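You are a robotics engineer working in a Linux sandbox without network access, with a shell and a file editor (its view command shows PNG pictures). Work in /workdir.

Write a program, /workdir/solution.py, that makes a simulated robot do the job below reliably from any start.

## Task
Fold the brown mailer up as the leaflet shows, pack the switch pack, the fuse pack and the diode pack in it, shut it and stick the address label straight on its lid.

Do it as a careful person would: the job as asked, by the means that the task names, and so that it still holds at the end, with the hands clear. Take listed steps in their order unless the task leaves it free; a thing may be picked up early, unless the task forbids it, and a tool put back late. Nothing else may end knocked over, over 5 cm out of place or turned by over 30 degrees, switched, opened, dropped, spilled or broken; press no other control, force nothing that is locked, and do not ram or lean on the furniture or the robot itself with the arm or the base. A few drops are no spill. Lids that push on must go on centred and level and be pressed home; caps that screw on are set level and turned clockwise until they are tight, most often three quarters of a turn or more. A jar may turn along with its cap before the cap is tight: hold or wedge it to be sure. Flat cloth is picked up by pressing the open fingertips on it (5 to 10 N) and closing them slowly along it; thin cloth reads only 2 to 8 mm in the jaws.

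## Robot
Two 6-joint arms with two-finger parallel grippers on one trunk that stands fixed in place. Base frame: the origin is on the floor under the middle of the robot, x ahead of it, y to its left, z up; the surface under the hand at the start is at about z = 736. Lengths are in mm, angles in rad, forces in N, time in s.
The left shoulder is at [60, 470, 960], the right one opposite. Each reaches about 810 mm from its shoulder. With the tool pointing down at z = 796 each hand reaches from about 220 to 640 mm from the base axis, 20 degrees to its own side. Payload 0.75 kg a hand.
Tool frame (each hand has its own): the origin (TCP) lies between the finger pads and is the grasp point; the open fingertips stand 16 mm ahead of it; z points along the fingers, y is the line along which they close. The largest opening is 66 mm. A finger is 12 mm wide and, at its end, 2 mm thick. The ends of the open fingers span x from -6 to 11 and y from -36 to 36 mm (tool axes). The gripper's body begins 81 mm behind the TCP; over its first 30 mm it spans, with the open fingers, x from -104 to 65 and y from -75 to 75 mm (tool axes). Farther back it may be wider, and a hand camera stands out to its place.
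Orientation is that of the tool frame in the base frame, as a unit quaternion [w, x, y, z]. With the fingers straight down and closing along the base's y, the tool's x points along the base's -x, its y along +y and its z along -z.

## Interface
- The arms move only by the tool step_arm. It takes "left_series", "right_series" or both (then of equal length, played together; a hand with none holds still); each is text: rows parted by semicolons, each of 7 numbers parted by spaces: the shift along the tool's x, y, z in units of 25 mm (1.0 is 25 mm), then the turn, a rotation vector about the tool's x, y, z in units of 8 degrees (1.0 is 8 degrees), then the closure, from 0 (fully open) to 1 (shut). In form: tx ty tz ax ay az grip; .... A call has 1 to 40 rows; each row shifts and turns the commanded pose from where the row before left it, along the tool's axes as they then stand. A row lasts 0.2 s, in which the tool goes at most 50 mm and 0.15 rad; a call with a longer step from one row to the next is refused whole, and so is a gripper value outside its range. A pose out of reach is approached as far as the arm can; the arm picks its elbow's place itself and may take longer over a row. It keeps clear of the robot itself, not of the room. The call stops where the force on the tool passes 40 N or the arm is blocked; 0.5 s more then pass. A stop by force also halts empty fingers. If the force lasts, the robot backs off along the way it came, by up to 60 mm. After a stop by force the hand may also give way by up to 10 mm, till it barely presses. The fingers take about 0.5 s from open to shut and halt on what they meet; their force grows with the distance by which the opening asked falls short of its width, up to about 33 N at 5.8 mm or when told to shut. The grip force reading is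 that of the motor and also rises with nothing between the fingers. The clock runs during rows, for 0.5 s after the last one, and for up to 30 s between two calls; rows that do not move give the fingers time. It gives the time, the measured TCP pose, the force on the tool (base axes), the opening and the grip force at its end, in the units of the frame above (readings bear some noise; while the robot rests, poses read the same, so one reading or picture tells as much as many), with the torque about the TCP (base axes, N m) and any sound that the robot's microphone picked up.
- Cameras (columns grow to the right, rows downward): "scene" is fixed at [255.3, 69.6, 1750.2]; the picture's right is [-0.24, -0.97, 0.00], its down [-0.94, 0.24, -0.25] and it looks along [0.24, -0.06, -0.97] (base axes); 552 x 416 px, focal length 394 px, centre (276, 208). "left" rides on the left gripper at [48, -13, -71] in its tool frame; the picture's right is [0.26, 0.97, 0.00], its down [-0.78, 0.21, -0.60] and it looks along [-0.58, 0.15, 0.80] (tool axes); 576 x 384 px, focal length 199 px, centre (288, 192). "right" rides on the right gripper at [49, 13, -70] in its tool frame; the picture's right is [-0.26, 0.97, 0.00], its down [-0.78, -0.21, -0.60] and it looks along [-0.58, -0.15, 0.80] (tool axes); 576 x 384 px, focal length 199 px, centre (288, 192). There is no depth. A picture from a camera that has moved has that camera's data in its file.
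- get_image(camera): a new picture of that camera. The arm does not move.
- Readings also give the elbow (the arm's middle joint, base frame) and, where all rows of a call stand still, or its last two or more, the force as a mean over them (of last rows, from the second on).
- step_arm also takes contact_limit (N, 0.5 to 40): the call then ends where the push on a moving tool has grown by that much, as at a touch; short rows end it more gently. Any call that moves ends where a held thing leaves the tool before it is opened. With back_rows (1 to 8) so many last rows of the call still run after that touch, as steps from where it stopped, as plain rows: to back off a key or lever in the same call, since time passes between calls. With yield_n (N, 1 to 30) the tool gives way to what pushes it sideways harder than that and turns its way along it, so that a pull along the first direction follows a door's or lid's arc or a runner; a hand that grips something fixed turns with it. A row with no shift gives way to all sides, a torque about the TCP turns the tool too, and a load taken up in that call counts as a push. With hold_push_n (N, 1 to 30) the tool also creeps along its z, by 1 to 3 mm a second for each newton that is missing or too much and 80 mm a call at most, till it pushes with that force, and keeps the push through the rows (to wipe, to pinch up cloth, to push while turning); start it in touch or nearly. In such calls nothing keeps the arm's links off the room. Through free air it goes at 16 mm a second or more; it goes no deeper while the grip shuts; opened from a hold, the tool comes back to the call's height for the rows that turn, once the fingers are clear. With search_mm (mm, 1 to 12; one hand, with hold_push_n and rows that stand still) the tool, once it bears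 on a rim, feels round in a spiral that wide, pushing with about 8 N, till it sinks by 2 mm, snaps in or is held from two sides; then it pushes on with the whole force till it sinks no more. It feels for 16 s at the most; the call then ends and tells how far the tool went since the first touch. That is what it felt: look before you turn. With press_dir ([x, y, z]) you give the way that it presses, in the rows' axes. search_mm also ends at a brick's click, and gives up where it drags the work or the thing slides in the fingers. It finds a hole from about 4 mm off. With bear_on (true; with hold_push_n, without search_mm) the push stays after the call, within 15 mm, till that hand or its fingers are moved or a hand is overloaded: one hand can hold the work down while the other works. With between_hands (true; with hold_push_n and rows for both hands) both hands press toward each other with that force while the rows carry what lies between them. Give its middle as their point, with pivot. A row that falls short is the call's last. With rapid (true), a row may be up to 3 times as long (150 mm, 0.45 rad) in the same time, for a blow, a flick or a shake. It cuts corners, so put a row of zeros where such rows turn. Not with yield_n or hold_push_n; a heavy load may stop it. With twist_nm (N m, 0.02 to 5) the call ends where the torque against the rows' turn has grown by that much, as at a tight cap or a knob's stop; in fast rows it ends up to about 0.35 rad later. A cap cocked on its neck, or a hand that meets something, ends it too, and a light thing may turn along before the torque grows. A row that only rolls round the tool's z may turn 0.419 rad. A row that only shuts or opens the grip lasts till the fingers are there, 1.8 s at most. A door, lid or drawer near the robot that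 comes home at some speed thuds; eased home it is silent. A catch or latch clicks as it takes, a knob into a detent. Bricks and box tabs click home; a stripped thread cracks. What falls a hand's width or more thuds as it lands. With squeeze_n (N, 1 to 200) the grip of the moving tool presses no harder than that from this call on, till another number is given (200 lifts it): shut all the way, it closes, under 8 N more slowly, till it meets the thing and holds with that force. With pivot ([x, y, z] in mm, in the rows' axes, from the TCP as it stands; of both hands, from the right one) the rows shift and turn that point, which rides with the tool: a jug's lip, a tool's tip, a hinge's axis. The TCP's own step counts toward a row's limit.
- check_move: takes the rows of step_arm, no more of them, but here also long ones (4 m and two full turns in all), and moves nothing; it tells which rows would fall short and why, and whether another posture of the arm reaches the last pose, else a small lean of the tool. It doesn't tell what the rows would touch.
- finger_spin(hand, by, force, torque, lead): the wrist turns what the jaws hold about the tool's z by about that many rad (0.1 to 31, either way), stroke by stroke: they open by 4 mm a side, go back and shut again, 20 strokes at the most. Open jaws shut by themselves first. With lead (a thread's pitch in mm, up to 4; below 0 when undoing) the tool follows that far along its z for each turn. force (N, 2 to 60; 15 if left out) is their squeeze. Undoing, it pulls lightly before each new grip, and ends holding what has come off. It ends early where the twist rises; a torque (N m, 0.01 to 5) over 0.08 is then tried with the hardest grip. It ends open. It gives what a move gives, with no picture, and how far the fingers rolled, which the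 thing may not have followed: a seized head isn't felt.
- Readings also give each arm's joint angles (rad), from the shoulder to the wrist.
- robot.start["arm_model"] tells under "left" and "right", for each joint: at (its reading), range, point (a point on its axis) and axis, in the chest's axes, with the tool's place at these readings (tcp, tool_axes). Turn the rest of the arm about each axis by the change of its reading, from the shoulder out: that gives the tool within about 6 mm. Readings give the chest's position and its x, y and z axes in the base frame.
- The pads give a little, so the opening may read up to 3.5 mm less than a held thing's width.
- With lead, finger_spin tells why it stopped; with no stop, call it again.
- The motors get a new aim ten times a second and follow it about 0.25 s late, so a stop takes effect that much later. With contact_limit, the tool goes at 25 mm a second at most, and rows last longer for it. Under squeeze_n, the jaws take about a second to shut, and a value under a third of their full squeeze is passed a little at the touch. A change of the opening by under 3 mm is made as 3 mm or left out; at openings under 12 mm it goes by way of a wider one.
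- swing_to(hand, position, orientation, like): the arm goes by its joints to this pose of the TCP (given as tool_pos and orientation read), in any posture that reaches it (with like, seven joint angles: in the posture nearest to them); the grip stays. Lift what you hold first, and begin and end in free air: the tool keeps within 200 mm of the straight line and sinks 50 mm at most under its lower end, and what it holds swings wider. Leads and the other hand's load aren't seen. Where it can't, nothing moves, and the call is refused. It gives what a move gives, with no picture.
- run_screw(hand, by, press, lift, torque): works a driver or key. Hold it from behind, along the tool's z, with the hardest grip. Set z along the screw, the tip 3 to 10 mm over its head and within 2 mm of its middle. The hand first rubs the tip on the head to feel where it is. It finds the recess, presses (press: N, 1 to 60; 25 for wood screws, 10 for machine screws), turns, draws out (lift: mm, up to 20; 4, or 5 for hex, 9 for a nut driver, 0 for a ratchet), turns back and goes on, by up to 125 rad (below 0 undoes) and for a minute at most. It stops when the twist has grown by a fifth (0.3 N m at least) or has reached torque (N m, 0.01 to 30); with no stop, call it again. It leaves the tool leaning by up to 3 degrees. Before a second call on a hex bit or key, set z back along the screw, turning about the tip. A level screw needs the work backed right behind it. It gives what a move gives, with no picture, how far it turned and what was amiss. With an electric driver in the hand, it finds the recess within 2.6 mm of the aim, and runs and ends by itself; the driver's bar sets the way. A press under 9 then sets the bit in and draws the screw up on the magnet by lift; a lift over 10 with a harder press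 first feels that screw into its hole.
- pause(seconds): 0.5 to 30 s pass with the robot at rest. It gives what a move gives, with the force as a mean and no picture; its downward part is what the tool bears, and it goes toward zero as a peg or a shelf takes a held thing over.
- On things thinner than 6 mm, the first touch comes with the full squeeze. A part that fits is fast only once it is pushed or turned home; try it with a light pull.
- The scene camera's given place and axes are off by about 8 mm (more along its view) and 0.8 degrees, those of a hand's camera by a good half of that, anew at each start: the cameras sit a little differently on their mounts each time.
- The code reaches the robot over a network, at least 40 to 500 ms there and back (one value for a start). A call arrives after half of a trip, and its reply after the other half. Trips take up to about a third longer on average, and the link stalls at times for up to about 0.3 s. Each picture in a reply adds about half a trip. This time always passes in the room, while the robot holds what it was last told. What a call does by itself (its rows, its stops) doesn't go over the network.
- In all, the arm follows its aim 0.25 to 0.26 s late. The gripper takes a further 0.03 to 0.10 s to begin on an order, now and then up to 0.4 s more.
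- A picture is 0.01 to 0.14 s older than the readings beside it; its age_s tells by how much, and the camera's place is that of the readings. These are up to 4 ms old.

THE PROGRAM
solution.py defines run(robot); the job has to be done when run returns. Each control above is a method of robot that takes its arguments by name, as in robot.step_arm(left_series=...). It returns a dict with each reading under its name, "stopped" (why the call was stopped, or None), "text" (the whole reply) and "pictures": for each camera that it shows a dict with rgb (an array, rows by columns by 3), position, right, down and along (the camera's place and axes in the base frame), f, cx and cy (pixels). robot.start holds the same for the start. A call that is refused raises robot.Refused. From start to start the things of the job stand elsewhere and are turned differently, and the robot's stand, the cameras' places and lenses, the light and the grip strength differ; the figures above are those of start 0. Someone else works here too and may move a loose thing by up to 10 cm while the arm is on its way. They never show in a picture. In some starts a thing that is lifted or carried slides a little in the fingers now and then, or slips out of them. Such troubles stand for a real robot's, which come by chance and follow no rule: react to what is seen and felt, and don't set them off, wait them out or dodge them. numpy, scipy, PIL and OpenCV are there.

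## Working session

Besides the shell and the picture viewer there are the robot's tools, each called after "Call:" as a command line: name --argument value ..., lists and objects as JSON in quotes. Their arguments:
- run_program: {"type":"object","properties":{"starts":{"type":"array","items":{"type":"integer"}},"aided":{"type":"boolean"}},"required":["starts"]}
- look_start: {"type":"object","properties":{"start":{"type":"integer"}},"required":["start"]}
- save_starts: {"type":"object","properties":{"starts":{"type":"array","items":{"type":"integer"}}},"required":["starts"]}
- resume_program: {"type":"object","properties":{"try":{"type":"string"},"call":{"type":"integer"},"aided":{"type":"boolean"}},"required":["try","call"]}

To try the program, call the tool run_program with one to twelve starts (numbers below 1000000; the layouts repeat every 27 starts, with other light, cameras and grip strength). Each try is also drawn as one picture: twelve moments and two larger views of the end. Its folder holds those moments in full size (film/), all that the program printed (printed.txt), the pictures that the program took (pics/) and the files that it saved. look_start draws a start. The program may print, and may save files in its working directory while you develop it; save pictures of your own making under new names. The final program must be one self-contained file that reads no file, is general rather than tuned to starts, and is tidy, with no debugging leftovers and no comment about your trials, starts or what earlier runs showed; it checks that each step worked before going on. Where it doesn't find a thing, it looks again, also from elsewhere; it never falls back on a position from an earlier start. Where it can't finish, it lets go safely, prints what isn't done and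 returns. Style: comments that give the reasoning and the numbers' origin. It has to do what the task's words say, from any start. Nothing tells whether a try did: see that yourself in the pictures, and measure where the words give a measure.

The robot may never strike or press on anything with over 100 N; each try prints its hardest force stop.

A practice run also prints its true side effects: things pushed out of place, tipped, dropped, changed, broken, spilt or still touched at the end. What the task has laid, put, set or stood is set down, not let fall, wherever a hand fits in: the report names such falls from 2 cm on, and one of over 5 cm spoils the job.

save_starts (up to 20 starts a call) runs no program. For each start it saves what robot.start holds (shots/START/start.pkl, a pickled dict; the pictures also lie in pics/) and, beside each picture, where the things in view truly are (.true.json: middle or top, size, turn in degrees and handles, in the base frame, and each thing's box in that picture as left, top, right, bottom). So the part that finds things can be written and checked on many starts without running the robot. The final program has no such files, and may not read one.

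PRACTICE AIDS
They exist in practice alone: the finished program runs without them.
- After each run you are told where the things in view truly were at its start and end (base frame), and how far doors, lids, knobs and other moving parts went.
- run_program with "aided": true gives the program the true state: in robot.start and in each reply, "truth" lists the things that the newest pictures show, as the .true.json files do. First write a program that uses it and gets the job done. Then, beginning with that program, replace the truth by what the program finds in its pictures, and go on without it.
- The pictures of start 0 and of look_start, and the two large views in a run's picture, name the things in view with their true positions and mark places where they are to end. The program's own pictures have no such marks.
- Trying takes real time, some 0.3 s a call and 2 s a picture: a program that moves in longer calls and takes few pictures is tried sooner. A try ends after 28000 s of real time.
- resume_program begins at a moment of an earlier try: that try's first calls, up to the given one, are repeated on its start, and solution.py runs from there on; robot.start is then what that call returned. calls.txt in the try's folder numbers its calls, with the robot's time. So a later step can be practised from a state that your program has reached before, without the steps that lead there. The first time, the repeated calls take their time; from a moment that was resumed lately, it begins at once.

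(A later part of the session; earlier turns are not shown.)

```bash
cd /workdir && cat src/70_folding.py src/90_job.py
```

```text
# ---------------------------------------------------------------------------
# The folds
# ---------------------------------------------------------------------------

def on_card(xs, ys):
    return [(sign * x, y, CARD) for sign in BOTH for x in xs for y in ys]


def out_of_line(across, limit):
    """A push that is far to one side of the hold spins the blank or twists it up."""
    return lambda a, b: np.where(abs((a - b) @ across) < 1.4 * limit, ((a - b) @ across / limit) ** 4, np.inf)


def tip_up(shape):
    """With the back wall held down, all that lies before it is one long lever.
    Once that crease is broken, the blank is a seesaw."""
    if shape.angles['back wall'] > shape.angles['bottom'] + 15:
        return Task([rocking(shape, 'lid', spots_on('lid', (40, 80), (-30, 0, 30), CARD), {'bottom': shape.angles['back wall']}, 0)])
    first, last = ({'bottom': angle, 'back wall': angle, 'front wall': 8} for angle in (32, 92))
    return Task([raising(shape, 'front wall', (-68, -48, -25, 25, 48, 68), first, 1.8, 9, [last]),
                 pressing(shape, on_card((15, 45, 70), (74, 90)) + on_card((95, 112), [74]), [last], -18 * Z - 4 * Y, (22, 32, 43, 56))], out_of_line(X, 45))


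# A crease springs back by nearly half, so a wall is folded until its ears meet the sides, and held there.
WALL_CREASE = 138


def fold_front_wall(shape):
    """Take the front wall while the blank is tipped up, set the bottom down and bend the wall against the table."""
    goals = {'bottom': 0, 'front wall': max(shape.slope('front wall'), 55)}, {'front wall': WALL_CREASE}, {'front wall': 88}
    return Task([pinching(shape, 'front wall', spots_on('front wall', 42, (-55, -28, 28, 55), MID), goals, 12, carried_by('back wall'))])


def lay_down(shape):
    return Task([rocking(shape, 'bottom', on_card((60, 110, 140), (0, -30)), {'bottom': 0}, 0)])


def fold_back_wall(shape):
    """The finger starts high on the lid and slides toward its hinge, so as not to break that one."""
    ways = all_ways(spots_on('lid', (85, 110, 135), (-58, -25, 25, 58)), np.arange(30, 151, 15), (15, 22, 30, 42),
                    UPPER_ROLLS, follows=(20, 36, 52, 68))
    ways = ways._replace(cost=(ways.spot[:, 1] - ways.spot[:, 1].min()) / 25)
    stroke = sweeping(shape, 'lid', ways, 'back wall', WALL_CREASE + 5, 20, 85, ['front wall'], slide_to=35, force=3)
    holder = pressing(shape, on_card([140], (-25, 0, 25)), [{'back wall': a} for a in (120, 145)], 3 * Y - 20 * Z)
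    return Task([stroke, holder], out_of_line(X, 90))


def holding_front(shape, side, places=(-28, -45, -62), slope=91, toward=0.0):
    """A pinch on the front wall, at one of these distances from its middle toward the side that is worked on."""
    spots = [(SIDES[side] * x, -94, MID) for x in places]
    return pinching(shape, 'front wall', spots, push=toward * SIDES[side] * X - 12 * Z, upright={'front wall': slope})


EAR_CREASE = 146


def fold_back_ear(shape, side):
    """The wing stands over this ear, so the hand comes from the side and soon ducks in front of the wing.
    It pushes low down, where it hardly bends the wall."""
    name, sx = f'{side} back ear', SIDES[side]
    ways = all_ways([(118 * sx, 69, 0)], 90 - sx * np.array([60, 70, 80, 90]), (35, 40, 45, 50, 56), ALL_ROUND, follows=(15, 25, 35, 45))
    return Task([sweeping(shape, name, ways, name, EAR_CREASE, 10, 82, [name], haste=2.7, variants=[{'back wall': 92}]),
                 holding_front(shape, side)])


def fold_front_ear(shape, side):
    """This ear is open from above, so the flank of the fingers can push its top edge round."""
    name = f'{side} front ear'
    ways = all_ways([(114 * SIDES[side], -104.5, 0)], ALL_ROUND[::2], (66, 78), ALL_ROUND[::2])
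    return Task([sweeping(shape.bent({'front wall': 91}), name, ways, name, EAR_CREASE, 6, 84, [name, f'{side} back ear'], heel=16),
                 holding_front(shape, side)])


def side_angles(side, *angles):
    return dict(zip(side_panels(side), angles))


def crease_top(shape, side):
    """Of the two creases at a side's top, the outer one has to be the softer, or the tab stays above its slot.
    It is broken while the front ear still sticks out and keeps the outer wall flat."""
    _, top, inner = side_panels(side)
    return Task([scooping(shape, inner, SIDES[side] * np.array([20, 30]), top, 122, 50),
                 holding_front(shape, side, (20, 35, -20), 85, 2)], lift=TIPPING)


def holding_back(shape, side):
    """A pinch on the far wing, which keeps the back wall upright."""
    wing = f'{opposite(side)} wing'
    return pinching(shape, wing, spots_on(wing, 30, SIDES[side] * np.array([4, 14]), MID), push=-5 * Z,
                    upright={'back wall': 87, 'lid': shape.angles['lid'] + 2})


ROLL = (((0, 134, 0), 37, 8, 48), ((22, 117, 0), 36, 13, 40), ((45, 96, 0), 35, 15, 42), ((70, 76, 0), 38, 15, 46),
        ((90, 74, 0), 44, 15, 50), ((90, 82, 0), 62, 17, 50), ((90, 92, 14), 78, 22, 50), ((90, 92, 38), 90, 31, 45),
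        ((90, 92, 58), 90, 43, 34), ((90, 85, 80), 90, 48, 23), ((90, 90, 90), 88, 48, 10))


def roll_side(shape, side):
    """The ears fit under a side's top only while the walls are upright, and the back wall sinks under the lid's weight.
    So the first side is only set up at first, and rolled in when the other hand is free to hold that wall."""
    flat, first = shape.angles[f'{side} outer wall'] < 22, not shape.locked(opposite(side))
    stages = ROLL[1:] if not flat else ROLL[:5] + ROLL[3:1:-1] if first else ROLL
    holder = holding_back(shape, side) if first and not flat else holding_front(shape, side, (-20, -35, -50), 86, 2)
    return Task([rolling(holder.keys[2].shape, side_panels(side), range(-28, 29, 4), stages), holder], lift=TIPPING * flat)


def press_side(shape, side):
    """Ears on walls that lean outward prop a side's top up, so that its tabs stay short of home."""
    return Task([bearing_down(shape, f'{side} inner wall', 22)])


def fold_wing(shape, side):
    """A wing goes into the box only if it stands square, and for that it has to be doubled right over."""
    name = f'{side} wing'
    ways = astride(name, spots_on(name, 40, [SIDES[side] * -6]), SIDES[side] * np.arange(0, 51, 10), [40], finger=1)
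    # Until the finger pushes along the lid, that gives way, and the box tips a little; 20 degrees stand for both.
    goals = {name: shape.angles[name] + 14, 'lid': 20}, {name: 100, 'lid': 14}, {name: 160, 'lid': shape.angles['lid']}
    return Task([doubling(shape, name, ways, goals, 3.0), holding_front(shape, side, (20, -28, -55), 89)])


def crease_tuck(shape):
    """The tuck flap is only started, so that it keeps its spring and holds the lid shut."""
    return Task([pinching(shape, 'tuck', spots_on('tuck', 36, (-30, 0, 30), MID), ({'tuck': 100}, {'tuck': 55}), 2)])


def shut_lid(shape):
    """Bent square, the tuck flap would come down on the front wall; it clears that from 107 degrees on."""
    lid, tuck = shape.angles['lid'], shape.angles['tuck']
    stages = [(lid, angle) for angle in np.linspace(tuck, 120, 5)] + [(angle, 120) for angle in np.linspace(lid, 64, 6)[1:]]
    # The other hand holds the box down by a side's top.  It comes from outside, so as not to catch the lid.
    tops = [(sx * 81, y, 66.5) for sx in BOTH for y in (-30, -10, 10)]
    holder = pressing(shape, tops, [{'lid': a} for a in (30, 60, 80, 90)], -14 * Z)
    return Task([shutting(shape, stages), holder.keeping(holder.ways.axes[:, 0, 2] * holder.ways.spot[:, 0] < -35)])


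def press_lid(shape):
    return Task([rocking(shape, 'lid', spots_on('lid', 85, (-30, 0, 30)), {'lid': 91, 'tuck': 89}, 20)])
# ---------------------------------------------------------------------------
# The job
# ---------------------------------------------------------------------------

# task(shape) is what the hands do, outcome the angles at which the hinges usually come to rest after it,
# done(shape) the test of success, and action how the step is carried out, unless it is a plain stroke.
Step = namedtuple('Step', 'name task outcome done action', defaults=[None])
TRIES = 6


def past(limits):
    """The test whether any of these hinges is bent by more than its limit."""
    return lambda shape: any(shape.angles[name] > limit for name, limit in limits.items())


def tray_steps(latched):
    ears = {name: 30 for name in NAMES if name.endswith('ear')}
    yield Step('tip the blank up', tip_up, {'bottom': 38, 'back wall': 38, 'front wall': 8}, lambda shape: shape.slope('front wall') > 22)
    yield Step('fold the front wall', fold_front_wall, {'bottom': 0, 'front wall': 80}, past({'front wall': 65, **ears}))
    yield Step('lay the blank down', lay_down, {'bottom': 0}, lambda shape: shape.angles['bottom'] < 10)
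    yield Step('fold the back wall', fold_back_wall, {'back wall': 80, 'lid': 0}, past({'back wall': 68, **ears}))
    for side in SIDES:
        outer, top, inner = side_panels(side)
        back, front = (f'{side} {end} ear' for end in ENDS)
        yield Step(f'fold the {back}', partial(fold_back_ear, side=side), {back: 85}, past({back: 68, outer: 22}))
        yield Step(f'crease the {top}', partial(crease_top, side=side), {outer: 0, top: 51}, lambda shape, name=inner: shape.slope(name) > 35)
        yield Step(f'fold the {front}', partial(fold_front_ear, side=side), {front: 88}, past({front: 68, outer: 22}))
        if side == 'right':
            yield Step(f'set the {side} side up', partial(roll_side, side=side), side_angles(side, 45, 75, 0), past({outer: 22}))
        rolled = dict.fromkeys(held_by(side), 90)
        yield Step(f'roll the {side} side in', partial(roll_side, side=side), rolled, partial(Mailer.locked, side=side))
        yield Step(f'press the {side} side home', partial(press_side, side=side), rolled, lambda shape, side=side: side in latched)


def lid_steps():
    for side in SIDES:
        wing = f'{side} wing'
        yield Step(f'fold the {wing}', partial(fold_wing, side=side), {wing: 93}, past({wing: 85, 'lid': 60}))
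    yield Step('crease the tuck flap', crease_tuck, {'tuck': 45}, past({'tuck': 30}))
    yield Step('shut the lid', shut_lid, {'lid': 90, 'tuck': 90}, past({'lid': 68}))
    yield Step('press the lid home', press_lid, {'lid': 90, 'tuck': 90}, lambda shape: shape.shut)


class Job(Packer):
    def __init__(self, robot):
        super().__init__(robot)
        self.tries = Counter()
        self.attempted = {}  # the outcome of a stroke that was begun and has not been seen to work

    def steps_left(self):
        steps = [Step('make room', None, {}, lambda shape: self.cleared, self.make_room), *tray_steps(self.latched),
                 *(self.carrying(f'pack the {name}', name) for name in PACK_PLACES),
                 *lid_steps(), self.carrying('stick the label on', 'label')]
        laden = any(arm.load for arm in self.rig.arms)
        return [step for step in steps if not step.done(self.mailer or Mailer()) and (step.action or not laden)]

    def carrying(self, title, name):
        return Step(title, partial(self.errand, name=name), {}, lambda shape: name in self.delivered, partial(self.deliver, name))

    def fold(self, step, following):
        def later(shape):
            for other in following:
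                yield other.task(shape)
                shape = shape.bent(other.outcome)

        task = step.task(self.shape)
        # Neither the tipped blank nor the shut box is easy to move, so the step after these is provided for at once.
        parts = self.engage(task, later(self.shape.bent(step.outcome)), together=step.task in (tip_up, shut_lid))
        clicks, angles, self.attempted = self.rig.clicks, self.mailer.angles, step.outcome
        self.perform(parts, task.lift)
        self.mailer = self.mailer.bent(angles)  # a wall that was held upright sinks back
        if self.inspect(step.outcome) < 0:
            raise Setback('the mailer does not look as expected')
        for side in SIDES:
            # A tab that is home already makes no click, however often it is pressed.
            home = self.rig.clicks > clicks or self.tries[f'press the {side} side home'] > 1
            if home and f'{side} inner wall' in step.outcome and self.mailer.slope(f'{side} inner wall') > 235:
                self.latched.add(side)
                self.mailer = self.mailer.bent(step.outcome)
        if not step.done(self.mailer):
            raise Setback('it has not worked')
        self.attempted = {}

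    def work(self):
        upset = False
        while steps := self.steps_left():
            step = steps[0]
            try:
                if upset:
                    self.recover(self.attempted)
                    self.attempted, upset = {}, False
                    continue
                self.count(step.name)
                if step.action:
                    step.action()
                else:
                    self.fold(step, steps[1:])
            except Setback as trouble:
                print(f'While trying to {step.name}: {trouble}.')
                if upset:
                    self.count('recover')
                upset = True

    def count(self, name):
        self.tries[name] += 1
        if self.tries[name] > TRIES:
            raise GiveUp(f'{TRIES} tries to {name} have failed')

    def set_up(self):
        """At the start the hands hang high above the table, so they can go straight to their parking places."""
        self.rig.move(*[Path(arm).through(joint_line(arm.q, PARKED[arm.name])) for arm in self.rig.arms])
        while True:
            self.count('calibrate')
            try:
                return self.calibrate()
            except Setback as trouble:
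                print(f'While calibrating: {trouble}.')
                if self.room:
                    self.get_clear()

    def finish(self):
        """Put back what is still in a hand, get clear and tell what is left undone."""
        try:
            self.put_back()
            if self.room:
                self.get_clear()
        except (Setback, GiveUp) as trouble:
            print(f'While finishing: {trouble}.')
        left = [step.name for step in self.steps_left()]
        print('Not done: ' + ', '.join(left) + '.' if left else 'The mailer is packed, shut and labelled.')


def run(robot):
    job = Job(robot)
    try:
        job.set_up()
        job.work()
    except (Setback, GiveUp, robot.Refused) as trouble:
        print(f'Giving up: {trouble}.')
    finally:
        job.finish()
```

```bash
cd /workdir && cat j.sh k.sh go.sh all.sh; echo ----; cat dev/aid.py; echo ----; cat dev/x_job.py dev/x_tail.py; echo ---; cat dev/why2.py; echo ---; cat dev/rooms.py; echo; cat dev/lp.py; echo ---; cat dev/t_pick.py | head -30
```

```text
#!/bin/bash
# j.sh [run prefix]: terse job logs
cd /workdir/runs; p=${1:-$(ls | tail -1 | cut -c1-3)}; for d in $p*; do echo "== $d"; grep -v -e SAVED -e ' look ' -e ' engage ' -e ' drag ' -e ' tow ' -e fit_arms.22 $d/log.txt | sed 's/^[0-9]* [0-9]*s \(FOLD\|DELIVER\) //' | tail -${N:-60} | cut -c1-${W:-130}; done
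#!/bin/bash
# k.sh run : only the steps that had setbacks
cd /workdir/runs; for d in $1*; do echo "== $d"; grep -v -e SAVED -e ' look ' -e ' engage ' -e ' drag ' -e ' tow ' -e fit_arms.22 $d/log.txt | grep -B1 -e SETBACK -e STOP -e GiveUp -e Error | grep -v '^--' | sed 's/^[0-9]* [0-9]*s \(FOLD\|DELIVER\) //; s/^[0-9]* [0-9]*s SETBACK/   !/' | head -${N:-12} | cut -c1-${W:-150}; done
#!/bin/bash
# go.sh tail state : build and dry-run
cd /workdir; [ -n "$2" ] && echo "${@:2}" > dev/resume.txt; python3 build.py dev/aid.py dev/$1.py && python3 dev/mock.py | tail -${N:-14} | cut -c1-200
#!/bin/bash
# all.sh tail [layouts]: mock over layouts
cd /workdir; python3 build.py dev/aid.py dev/$1.py || exit; L=${@:2}; [ -z "$L" ] && L=$(seq 0 26)
mkdir -p /tmp/allsol; cp solution.py /tmp/allsol/; export SOLDIR=/tmp/allsol OMP_NUM_THREADS=1 OPENBLAS_NUM_THREADS=1
echo $L | tr ' ' '\n' | xargs -P${P:-2} -I{} sh -c 'timeout 900 python3 dev/mock.py {} >/dev/null 2>&1'
for s in $L; do f=/tmp/mock/$s/log.txt; if grep -q DONE $f; then echo -n "$s:d$(grep -c drag $f)t$(grep -c tow $f)s$(grep -c SETB $f) "; else echo -n "$s:FAIL[$(tail -1 $f | cut -d" " -f3- | sed "s/SETBACK //;s/there is no place.*/place/;s/the arms find no hold.*/hold/" | cut -c1-150)] "; fi; done
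----
def errs(b):
    if not SPY.truth: return ''
    T=SPY.angles(); M=b.mailer.angles; f=lambda A,n:A.get(n,0)+(A.get(PANELS[n].parent,0) if 'inner' in n else 0)
    e=' '.join(f'{SHORT[n]}{f(M,n)-f(T,n):+.0f}' for n in NAMES if 'top' not in n and abs(f(M,n)-f(T,n))>8); m=SPY.truth['brown mailer']
    d=norm(b.mailer.corners('bottom').mean(0)[:2]-m['centre'][:2]); y=wrap(yaw_of(b.mailer.pose)-m['yaw'])
    return e+(f' d{d:.0f}/{y:.0f}' if d>11 or abs(y)>4 else '')
LAST=['']
def show_look(b,r,*a,**k):
    e=errs(b); key=re.sub(r'[-+0-9]','',e)
    if e and key!=LAST[0]: INFO.append(f'ERR{SPY.n}[{e}]')
    LAST[0]=key
    return f'{len(a)} fit{r:.0f} {ps(b.mailer.pose)} {astr(b.mailer.angles)} | {e}'
trace(Bench,'look',show_look)
trace(Bench,'fit_arms',lambda b,r,s:f'{len(s)} sightings')
trace(Handler,'drag',lambda b,r,parts,track:ps(track[-1]))
trace(Handler,'engage',lambda b,r,*a,**k:' '.join(map(wstr,r)))
def begin(robot,cls):
    global B
    if robot.start['time']>1:
        B=b=cls.__new__(cls); b.rig=Rig.__new__(Rig); b.rig.robot=Spy(robot); b.rig.left,b.rig.right=b.rig.arms=[Arm.__new__(Arm) for _ in range(2)]; load(b)
    else:
        B=b=cls(Spy(robot))
        b.set_up(); save(b,'cal')
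    return b
def run(robot):
    try: main(robot)
    except Exception: log(' < '.join(f'{f.name}:{f.lineno}' for f in traceback.extract_tb(sys.exc_info()[2])[::-1]),repr(sys.exc_info()[1]))
    raise SystemExit('test')
trace(Handler,'tow',lambda b,r,parts,track:wstr(parts[0])+ps(track[-1]))
def fine(name,rows=8):
    """log the true angles every few rows of this method"""
    f=getattr(Handler,name)
    def g(b,*a,**k):
        global CALL_ROWS
        CALL_ROWS=rows; take=Rig.take; seen=[SPY.angles()]; o=[]
        def t(s,r):
            take(s,r); A=SPY.angles(); d={n:v for n,v in A.items() if abs(v-seen[0].get(n,0))>2.5}
            if d: seen[0].update(d); m=SPY.truth['brown mailer']; o.append(' '.join(f'{SHORT[k]}{v:.0f}' for k,v in d.items())+(f" T{m['tilt']:.0f}" if m['tilt']>1.5 else ''))
        Rig.take=t
        try: return f(b,*a,**k)
        finally:
            CALL_ROWS=40; Rig.take=take
            if o: log(name,'|'.join(o))
    setattr(Handler,name,g)
def _rec(b,*a,f=Job.recover):
    save(b,''); INFO[:]=[]; f(b,*a)
    if INFO: log('recover',*INFO)
Job.recover=_rec
def tpk(b,n):
    t=SPY.truth.get('address label' if n=='label' else n)
    return f"{apply(inverse(b.mailer.pose),t['centre']).round().astype(int).tolist()}/{wrap(t['yaw']-yaw_of(b.mailer.pose),180):.0f}/{t.get('tilt',0):.0f}".replace(' ','') if t else ''
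INFO=[]
trace(Packer,'pick_up',lambda b,r,n,p:INFO.append(f"pick{SPY.n}{p.arm.name[0]}"))
trace(Packer,'find',lambda b,r,n:INFO.append(f'seen{(inverse(b.mailer.pose)@r)[:2,3].round().astype(int).tolist()}/{wrap(yaw_of(inverse(b.mailer.pose)@r),180):.0f} {tpk(b,n)}'))
_fold=Job.fold; _deliver=Job.deliver; _perform=Job.perform
def fold(b,step,f):
    ang=lambda:SPY.angles() if SPY.truth else b.mailer.angles
    save(b,''); A=ang(); n=SPY.n; INFO[:]=[]
    try: _fold(b,step,f)
    finally: log('FOLD',n,step.name.replace('the ','').replace('fold ','').replace('right','R').replace('left','L'),*INFO,'>',' '.join(f'{SHORT[k]}{v:.0f}' for k,v in ang().items() if abs(v-A.get(k,0))>5))
def perform(b,*a):
    save(b,''); INFO.append(f'@{SPY.n}'); _perform(b,*a)
def deliver(b,n):
    save(b,''); k=SPY.n; INFO[:]=[]
    try: _deliver(b,n)
    finally: log('DELIVER',k,n,*INFO)
Job.fold=fold; Job.deliver=deliver; Job.perform=perform
trace(Handler,'drag',lambda b,r,parts,track:INFO.append('dD'[len(parts)-1]))
trace(Handler,'tow',lambda b,r,parts,track:INFO.append('t'))
def print(*a,file=None):
    import builtins
    builtins.print(*a,file=file) if file or not str(a[:1]).startswith("('While") else log('SETBACK',str(a[0]).split(': ',1)[-1].split('(')[0])
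----
def main(robot):
    b=begin(robot,Job); b.work(); b.finish(); log('DONE',f'{time.time()-SPY.t0:.0f}s real')
---
"""why2.py step layouts: by yaw: stations with room / worker L,R / holder L,R / both"""
from feas import *
import glob
def bench2(k):
    f=f'/workdir/mock/{k}.gz' if '_' not in k else min(glob.glob(f'/workdir/runs/{k}/state_*.gz'),key=lambda f:int(f.split('_')[-1][:-3]))
    st=pickle.load(gzip.open(f)); r=Room.__new__(Room); r.__dict__.update(st['room']); R=st['rest']; r.put_packs(R.get('things') or R['packs']); A=[]
    for d in st['arms']: a=Arm.__new__(Arm); a.__dict__.update(d); A.append(a)
    return r,A
if __name__=='__main__':
  (n,sh,t),=tasks([int(sys.argv[1])])
  for k in sys.argv[2:]:
    r,arms=bench2(k); r.put_packs({}); print(k)
    for yaw in range(-180,180,20):
        P=lying(*np.meshgrid(*Stations.TICKS[:2],[r.table_z],[yaw,yaw+10],indexing='ij')).reshape(-1,4,4)
        P=P[r.crowding(sh,P)<ROOMY]; a=len(P)
        if not a: continue
        P=P[has_room(r,t,P,ROOMY)]
        if not len(P): print(f'{yaw}:{a}/0',end='  '); continue
        A=np.array([[way_costs(r,a,k,P).min(1,initial=np.inf) for k in t.strokes] for a in arms])
        print(f'{yaw}:{a}/{len(P)}','w%d,%d'%tuple(np.isfinite(A[:,0]).sum(1)),'h%d,%d'%tuple(np.isfinite(A[:,1]).sum(1)),'=%d'%((A[:,0]+A[::-1,1:].sum(1)).min(0)<99).sum(),end='  ')
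    print()
---
import sys,gzip,pickle,glob; sys.path[:0]=['/workdir']
from lib import *; from PIL import Image
def room_picture(st,k):
    r=Room.__new__(Room); r.__dict__.update(st['room']); R=st['rest']; r.put_packs(R.get('things') or R['packs'])
    im=np.full(r.places.shape,90,np.uint8); im[r.off_table==0]=200; m=Mailer(st['pose'],st['angles'])
    for l,c in(('plate',(50,50,90)),('turrets',(20,20,50))): im[r.layers[l][0]==0]=c
    for n in NAMES: im[r.polygon(m.corners(n))]=(200,150,90) if n!='bottom' else (150,100,50)
    for l,c in(('things',(200,200,0)),('large things',(200,0,0)),('leaflets',(255,255,255)),('feeder',(0,0,0)),('label',(255,0,255)),('packs',(0,130,0))): im[r.layers[l][0]==0]=c
    im[::25,::25]=(0,0,255); im[:,275][::2]=(0,0,255)
    im=np.ascontiguousarray(im[70:260,115:405][::-1,::-1]); cv2.putText(im,k,(5,20),0,.6,(0,255,255),2); return im
if __name__=='__main__':
  T=[]
  for k in sys.argv[1:]:
    f=f'/workdir/mock/{k}.gz' if '_' not in k else min(glob.glob(f'/workdir/runs/{k}/state_*.gz'),key=lambda f:int(f.split('_')[-1][:-3]))
    T.append(room_picture(pickle.load(gzip.open(f)),k))
  T+=[T[0]*0]*(-len(T)%4)
  Image.fromarray(np.vstack([np.hstack(T[i:i+4]) for i in range(0,len(T),4)])).save('/workdir/v/s.png')

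import pickle
def entries(run):
    h=open(f'/workdir/runs/{run}/log.pkl','rb'); E={}
    while True:
        try: e=pickle.load(h)
        except Exception: return E
        E[e['n']]=e
---
import sys,os,gzip,pickle; sys.path[:0]=['/workdir','/workdir/dev']
from solution import *; import solution as S
def bench(f):
    st=pickle.load(gzip.open(f'/workdir/runs/{f}.gz' if '/' in f else f'/workdir/mock/{f}.gz')); os.environ['STATE']=f; os.chdir('/tmp')
    class R: start=st['arms'][0]['reply']; Refused=KeyError
    return begin(R,Job)
if __name__=='__main__':
  tray=Mailer().bent({n:90 for n in NAMES if 'wall' in n or 'ear' in n}).bent({'front wall':89})
  for n in PACKS: w=placing(tray,n,pack_grips()).ways; print(n,[(int(s[0]),round(np.degrees(np.arcsin(-a[2,2]))),round(float(c),1)) for s,a,c in zip(w.spot,w.axes,w.cost)])
  print(spreading(tray).ways.cost)
  for s in range(27):
    b=bench(str(s)); o=[]
    for n in PACKS:
        w=placing(tray,n,pack_grips()).ways; t=''
        for yaw in (0,180):
            b.packs[n]=b.packs[n]@turn(Z,yaw); t+=''.join(sorted({p.arm.name[0] for p in b.picks(n,w)}))+'/'
        o.append(t)
    print(s,*o,ps(b.label),*[f'{p.arm.name[0]}{heading(-p.grip.axes[0,:3,2])+90:.0f}' for p in b.picks('label',label_grips())][:7])cat: dev/x_tail.py: No such file or directory
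```

```bash
cd /workdir && ./j.sh 106_start30 | tail -30; echo; ./j.sh 106_start36 | tail -70; ls runs/106_start36 | head -50
```

```text
== 106_start30
room pick60l f[309,144]>[381,278]
65 tip blank up D D D @135 > B37 tip37
155 front wall > 
155 277s SETBACK there is no place on the table where the arms can do this.
162 front wall > 
162 299s SETBACK there is no place on the table where the arms can do this.
169 front wall > 
169 319s SETBACK there is no place on the table where the arms can do this.
176 front wall t > 
185 364s SETBACK there is no place on the table where the arms can do this.
193 front wall > 
193 384s SETBACK there is no place on the table where the arms can do this.
200 front wall > 
200 406s SETBACK there is no place on the table where the arms can do this.
207 428s count:2683 < work:2669 < main:2864 < run:2816 GiveUp('6 tries to fold the front wall have failed')

== 106_start36
52 106s fit_arms 20 sightings
room pick59l d[318,54]>[244,125]
64 tip blank up D D D D D @170 > F18 B35 tip36
191 front wall @194 > F77 tip23
206 lay blank down t ERR216[tip-9] @219 > tip32
228 421s SETBACK it has not worked.
236 lay blank down @239 > tip0
248 back wall t @261 ERR281[Rw+26] > B79 Rw-26
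281 R back ear t @294 > B72 RBe68
324 645s SETBACK it has not worked.
331 R back ear @335 > RBe90
356 crease R wall top @360 > Rt48
383 R front ear @387 > RFe78
405 set R side up @410 > Ro34 Rt72
428 roll R side in > 
428 838s SETBACK there is no place on the table where the arms can do this.
435 roll R side in > 
435 862s SETBACK there is no place on the table where the arms can do this.
442 roll R side in > 
442 884s SETBACK there is no place on the table where the arms can do this.
449 roll R side in > 
449 907s SETBACK there is no place on the table where the arms can do this.
456 roll R side in > 
456 931s SETBACK there is no place on the table where the arms can do this.
463 roll R side in > 
463 956s SETBACK there is no place on the table where the arms can do this.
470 978s count:2683 < work:2669 < main:2864 < run:2816 GiveUp('6 tries to roll the right side in have failed')
calls.txt
film
film.png
log.pkl
log.txt
pics
printed.txt
solution.py
state_170.gz
state_191.gz
state_194.gz
state_206.gz
state_219.gz
state_228.gz
state_236.gz
state_239.gz
state_248.gz
state_261.gz
state_281.gz
state_294.gz
state_324.gz
state_331.gz
state_335.gz
state_356.gz
state_360.gz
state_383.gz
state_387.gz
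state_405.gz
state_410.gz
state_428.gz
state_435.gz
state_442.gz
state_449.gz
state_456.gz
state_463.gz
state_52.gz
state_64.gz
```

```bash
cd /workdir && cat > dev/room1.py <<'EOF'
"""room1.py run/state ... : room pictures at these states"""
from rooms import *
T=[cv2.resize(room_picture(pickle.load(gzip.open(f'/workdir/runs/{k}.gz')),k),None,fx=2,fy=2,interpolation=0) for k in sys.argv[1:]]
Image.fromarray(np.hstack(T)).save('/workdir/v/s.png')
EOF
cd dev && python3 room1.py 106_start30/state_155 106_start36/state_428; ls ../runs/106_start36/pics | tail -5; ls ../runs/106_start36/film; python3 - <<'EOF'
import json,glob
for s in (3,9):
    f=glob.glob(f'/workdir/shots/{s}/pics/*scene*.true.json')
    for t in json.load(open(f[0])) if isinstance(json.load(open(f[0])),list) else json.load(open(f[0])).items():
        print(s,str(t)[:260])
EOF
```

```text
494_scene.png
495_left.json
495_left.png
496_right.json
496_right.png
00_0s.png
01_106s.png
02_262s.png
03_386s.png
04_481s.png
05_654s.png
06_712s.png
07_795s.png
08_853s.png
09_897s.png
10_969s.png
11_979s.png
3 ('time_s', 0.0)
3 ('things', [{'name': 'brown mailer', 'centre': [373.0, -90.0, 737.0], 'size': [166.0, 103.0, 3.0], 'yaw': 127.0, 'tilt': 0, 'foot_top_z': [735.0, 738.0], 'box': [333, 229, 375, 283]}, {'name': 'switch pack', 'centre': [294.0, 248.0, 743.0], 'size': [56.0, 40.0
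9 ('time_s', 0.0)
9 ('things', [{'name': 'brown mailer', 'centre': [306.0, -177.0, 746.0], 'size': [166.0, 103.0, 3.0], 'yaw': 157.0, 'tilt': 0, 'foot_top_z': [744.0, 747.0], 'box': [284, 221, 375, 316]}, {'name': 'switch pack', 'centre': [328.0, 151.0, 752.0], 'size': [56.0, 40.
```

View /workdir/v/s.png

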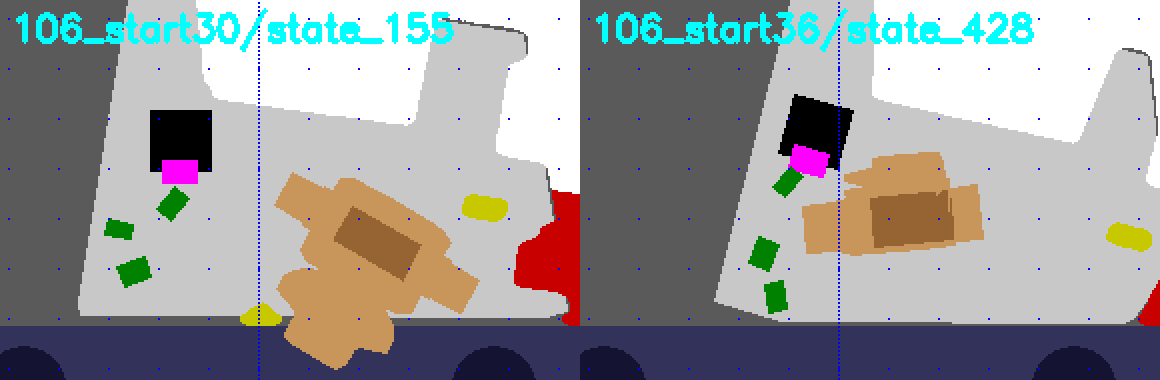

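```bash
cd /workdir && ls runs/106_start30/pics | grep scene | head -8; python3 dev/sheet.py 2 1.3 $(ls runs/106_start30/pics/*scene.png | sed -n 2p) $(ls runs/106_start30/pics/*scene.png | tail -1) $(ls runs/106_start36/pics/*scene.png | sed -n 2p) $(ls runs/106_start36/pics/*scene.png | tail -1); python3 - <<'EOF'
import json,glob
for s in (3,9):
    f=glob.glob(f'/workdir/shots/{s}/pics/*scene*.true.json')
    for t in json.load(open(f[0]))['things']:
        print(s,t['name'],t['centre'],t['size'],t['yaw'],t.get('tilt'),t.get('foot_top_z'))
EOF
```

```text
000_scene.json
000_scene.png
005_scene.json
005_scene.png
068_scene.json
068_scene.png
083_scene.json
083_scene.png
3 brown mailer [373.0, -90.0, 737.0] [166.0, 103.0, 3.0] 127.0 0 [735.0, 738.0]
3 switch pack [294.0, 248.0, 743.0] [56.0, 40.0, 16.0] -71.0 0 [735.0, 751.0]Traceback (most recent call last):
  File "<stdin>", line 5, in <module>
KeyError: 'centre'
```

View /workdir/v/s.png

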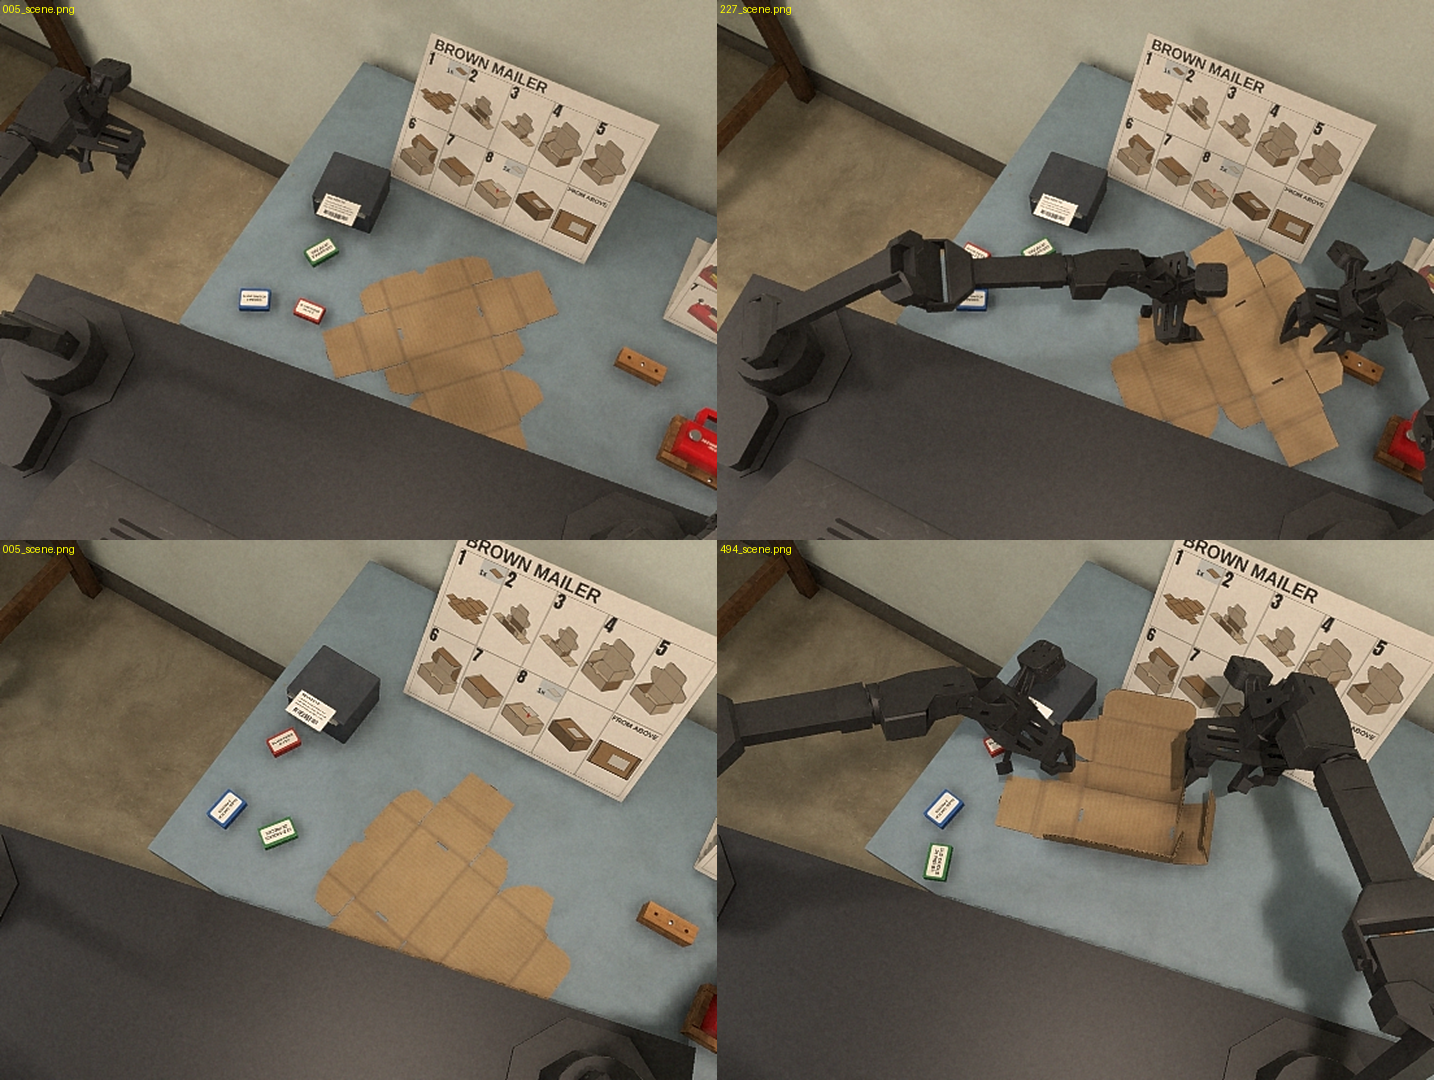

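```bash
cd /workdir && cp -r src /tmp/src_106 && cat dev/ed.py && cat dev/hooks.py | head -120 && cat dev/mock.py && cat dev/realrooms.py && cat dev/feas.py
```

```text
def sub(f,a,b):
    import glob
    f=glob.glob(f'/workdir/src/{f}*.py')[0] if f[0].isdigit() else '/workdir/'+f
    s=open(f).read(); assert s.count(a)==1,(f,a,s.count(a)); open(f,'w').write(s.replace(a,b))
# ---- development hooks (not part of the final program) ----
import pickle, time, os, sys, traceback, json
np.set_printoptions(suppress=True, linewidth=220, precision=1)
SHORT={'bottom':'tip','front wall':'F','back wall':'B','right front ear':'RFe','right back ear':'RBe','left front ear':'LFe','left back ear':'LBe','right outer wall':'Ro','right wall top':'Rt','right inner wall':'Ri','left outer wall':'Lo','left wall top':'Lt','left inner wall':'Li','lid':'lid','right wing':'Rw','left wing':'Lw','tuck':'tuck'}
def tname(n): return 'brown mailer '+{'tuck':'tuck flap','right wing':'right lid wing','left wing':'left lid wing'}.get(n,n)
def astr(A): return ' '.join(f'{SHORT[k]}{v:.0f}' for k,v in A.items() if k in SHORT and abs(v)>1.5)
B=None
class Spy:
    def __init__(s,robot,n=0):
        s.r=robot; s.start=robot.start; s.Refused=robot.Refused; s.n=n; s.truth={}; s.fresh={}; s.f=open('log.txt','w',buffering=1); s.pk=open('log.pkl','wb'); s.t=0; s.t0=time.time(); s.note(robot.start)
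        global SPY; SPY=s
    def note(s,r):
        s.fresh={t['name']:t for t in r.get('truth') or []}; s.truth.update(s.fresh); s.t=r.get('time',s.t)
    def __getattr__(s,k):
        if k.startswith('__'): raise AttributeError(k)
        def call(**kw):
            r=getattr(s.r,k)(**kw); s.n+=1; s.note(r)
            e={a:b for a,b in r.items() if a!='pictures'}; e.update(n=s.n,call=k,camera=kw.get('camera'),cmd=B and {a.name:(a.sent,a.q,a.sense,a.push,a.zero,a.trim,a.foot,a.mount) for a in B.rig.arms},mailer=B and B.mailer and (B.mailer.pose,B.mailer.angles),true=(s.truth.get('brown mailer'),s.angles()))
            pickle.dump(e,s.pk); s.pk.flush()
            if r.get('stopped'): log('STOP',r['stopped'][11:50])
            for l in r.get('text','').split('\n'):
                if 'heard' in l or 'short' in l: INFO.append(l[:40].replace('heard: ','')+str(s.n))
            return r
        return call
    def angles(s):
        A={n:s.truth[tname(n)]['now'] for n in NAMES if tname(n) in s.truth}; t=s.truth.get('brown mailer',{}).get('tilt',0)
        return dict(A,bottom=t*(t>12))
    def tstr(s):
        m=s.truth.get('brown mailer')
        return (f"M{[int(v) for v in m['centre']]}/{m['yaw']:.0f}/{m['tilt']:.0f} " if m else '')+astr(s.angles())
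def log(*a): print(SPY.n,f'{SPY.t:.0f}s',*a,file=SPY.f)
def save(b,tag):
    rig=b.rig
    st=dict(n=SPY.n,truth=SPY.truth,arms=[dict(a.__dict__,load=a.load and (a.load.name,tuple(a.load.grip),a.load.width,a.load.origin)) for a in rig.arms],rig={k:v for k,v in rig.__dict__.items() if k not in('robot','left','right','arms')},
            pose=b.mailer.pose,angles=b.mailer.angles,room=b.room.__dict__,rest={k:v for k,v in b.__dict__.items() if k not in('rig','mailer','room')})
    import gzip; pickle.dump(st,gzip.open(f'state_{SPY.n}.gz','wb',1)); log('SAVED',tag)
def load(b):
    """resume: find the saved state whose readings equal robot.start"""
    import gzip,glob
    me=os.getcwd().split('_')[-1]
    for f in [os.environ['STATE']] if 'STATE' in os.environ else [f for f in open('/workdir/dev/resume.txt').read().split() if f.split('/')[0].split('_')[-1]==me]:
        st=pickle.load(gzip.open(f'/workdir/runs/{f}.gz' if '/' in f else f'/workdir/mock/{f}.gz'))
        if all(norm(np.subtract(st['arms'][0]['reply'][k],SPY.start[k]))<3 for k in('left_tool_pos','right_tool_pos')) and abs(st['arms'][0]['reply']['time']-SPY.start['time'])<10: break
    else: raise SystemExit('no state matches')
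    SPY.n=st['n']; SPY.truth={**st['truth'],**SPY.truth}
    for a,d in zip(b.rig.arms,st['arms']): a.habits=np.zeros((2,6)); a.load=None; a.__dict__.update(d); a.load=a.load and Load(a.load[0],Ways(*a.load[1]),a.load[2],a.load[-1])
    b.rig.clicks=0; b.rig.squeeze=200; b.delivered=set(); b.latched=set(); b.wanted=None; b.cleared=st['angles']['back wall']>5; b.tries=Counter(); b.attempted={}; b.rig.__dict__.update(st['rig']); b.mailer=Mailer(st['pose'],st['angles']); b.room=Room.__new__(Room); b.room.__dict__.update(st['room']); b.__dict__.update(st['rest'])
    if 'things' not in st['rest']: b.things=dict(b.packs,label=b.label); del b.packs,b.label
    b.room.put_packs(b.things,b.wanted)
def ps(p): return f'({p[0,3]:.1f},{p[1,3]:.1f})/{yaw_of(p):.1f}'
def wstr(p):
    w=p.stroke.ways; a=w.axes[p.way]; z=-a[:3,2]; az=heading(z); el=np.degrees(np.arcsin(np.clip(z[2],-1,1))); r=-yaw_of(inverse(leaning(az,el,0))@a)%360
    return f'{p.arm.name[0].upper()}@{w.spot[p.way].round().astype(int).tolist()} az{az:.0f} el{el:.0f} r{r:.0f} f{w.follow[p.way]}'.replace(', ',',')
def tipm(b,arm,finger=0,gap=OPEN): return apply(inverse(b.mailer.pose)@arm.tool(),fingertip(finger,gap))
def fm(b,arm): return rotate(inverse(b.mailer.pose),arm.reading('wrist_force')).round()
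def trace(cls,name,show):
    f=getattr(cls,name)
    def g(self,*a,**k):
        r=f(self,*a,**k); t=show(self,r,*a,**k)
        if t: log(name,t)
        return r
    setattr(cls,name,g)
trace(Packer,'carry_over',lambda b,r,n,s,e:INFO.append(f"{n[0]}{s.anchor[:2,3].astype(int).tolist()}>{e.anchor[:2,3].astype(int).tolist()}".replace(' ','')))
trace(Packer,'draw_out',lambda b,r,*a:INFO.append(f'draw{SPY.n}'))
def _room(b,f=Job.make_room):
    INFO[:]=[]
    try: f(b)
    finally: log('FOLD room',*INFO)
Job.make_room=_room
"""dry run of solution.py from a saved state, without physics or pictures: python3 dev/mock.py [state]"""
import sys,os,gzip,pickle; sys.path.insert(0,os.environ.get('SOLDIR','/workdir'))
os.makedirs('/tmp/mock',exist_ok=True); os.chdir('/tmp/mock')
import solution as S, numpy as np
f=sys.argv[1] if len(sys.argv)>1 else open('/workdir/dev/resume.txt').read().split()[0]
st=pickle.load(gzip.open(f'/workdir/runs/{f}.gz' if '/' in f else f'/workdir/mock/{f}.gz'))
d='/tmp/mock/'+f.replace('/','_'); os.makedirs(d,exist_ok=True); os.chdir(d)
os.environ['STATE']=f
class R:
    start=st['arms'][0]['reply']; Refused=KeyError
def move(self,*paths,**k):
    for p in paths:
        if p.rows:
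            for r in p.rows: p.arm.command(r)
    S.SPY.t+=.2*max([len(p.rows) for p in paths],default=0)+1; S.SPY.n+=1; self.clicks+=1
S.Rig.move=move; S.Rig.settle=lambda *a,**k:None; S.Rig.pause=lambda *a:None; S.Arm.joints=lambda s:s.q
def look(s,*a,guesses=(),**k):
    if guesses: s.mailer=guesses[0]
    s.room.put_packs(s.things,s.wanted); return 1
S.Bench.look=look; S.Rig.view=lambda *a:None; S.spot_closely=lambda v,n,c,g,*a:(1,g); S.Arm.reading=lambda s,k:np.array(s.gap if 'grip' in k else [0,0,0.]); S.MOCK=True; S.save=lambda *a:None
try: S.run(R)
except SystemExit: pass
print(open('log.txt').read(),end='')
import resource; open('log.txt','a').write(f'MEM {resource.getrusage(0).ru_maxrss//1000}\n') if 'DONE' in open('log.txt').read() else 0
"""use the calibrated states of real runs as mock rooms"""
import glob,shutil,gzip,pickle
o={}
for d in sorted(glob.glob('/workdir/runs/1*')):
    f=sorted(glob.glob(d+'/state_*.gz'),key=lambda f:int(f.split('_')[-1][:-3]))
    if f and int(f[0].split('_')[-1][:-3])<62: o[int(d.split('start')[1])%27]=f[0]
for k,f in o.items():
    st=pickle.load(gzip.open(f)); st['truth']={}; pickle.dump(st,gzip.open(f'/workdir/mock/{k}.gz','wb',1))
print(sorted(o))
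"""feas.py [step indices]: number of stations (of a 1/2 subsample) where each step is feasible, by layout"""
import sys,gzip,pickle; sys.path[:0]=['/workdir']
from lib import *
def bench(k):
    st=pickle.load(gzip.open(f'/workdir/mock/{k}.gz')); r=Room.__new__(Room); r.__dict__.update(st['room']); R=st['rest']; r.put_packs(R.get('things') or R['packs']); A=[]
    for d in st['arms']: a=Arm.__new__(Arm); a.__dict__.update(d); A.append(a)
    return r,A
def tasks(want):
    sh=Mailer()
    for i,s in enumerate([*tray_steps(set()),*lid_steps()]):
        if i in want: yield s.name,sh,s.task(sh)
        sh=sh.bent(s.outcome)
def count(sh,t,B):
    o=[]
    for r,arms in B:
        P=lying(*np.meshgrid(*Stations.TICKS[:2],[r.table_z],Stations.TICKS[2],indexing='ij')).reshape(-1,4,4); P=P[np.random.default_rng(0).random(len(P))<.5]
        P=P[r.crowding(sh,P)<ROOMY]; P=P[has_room(r,t,P,ROOMY)]
        if len(P):
            A=np.array([[way_costs(r,a,k.thinned(100),P).min(1,initial=np.inf) for k in t.strokes] for a in arms]); P=P[(A[:,0]+A[::-1,1:].sum(1)).min(0)<99]
        o.append(len(P))
    return ' '.join(f'{min(v,99):2d}' for v in o)
if __name__=='__main__':
    B=[bench(k) for k in range(27)]
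    for n,sh,t in tasks(list(map(int,sys.argv[1:]))): print(f'{n[-20:]:20}',count(sh,t,B),[len(k.ways.cost) for k in t.strokes],flush=True)
```

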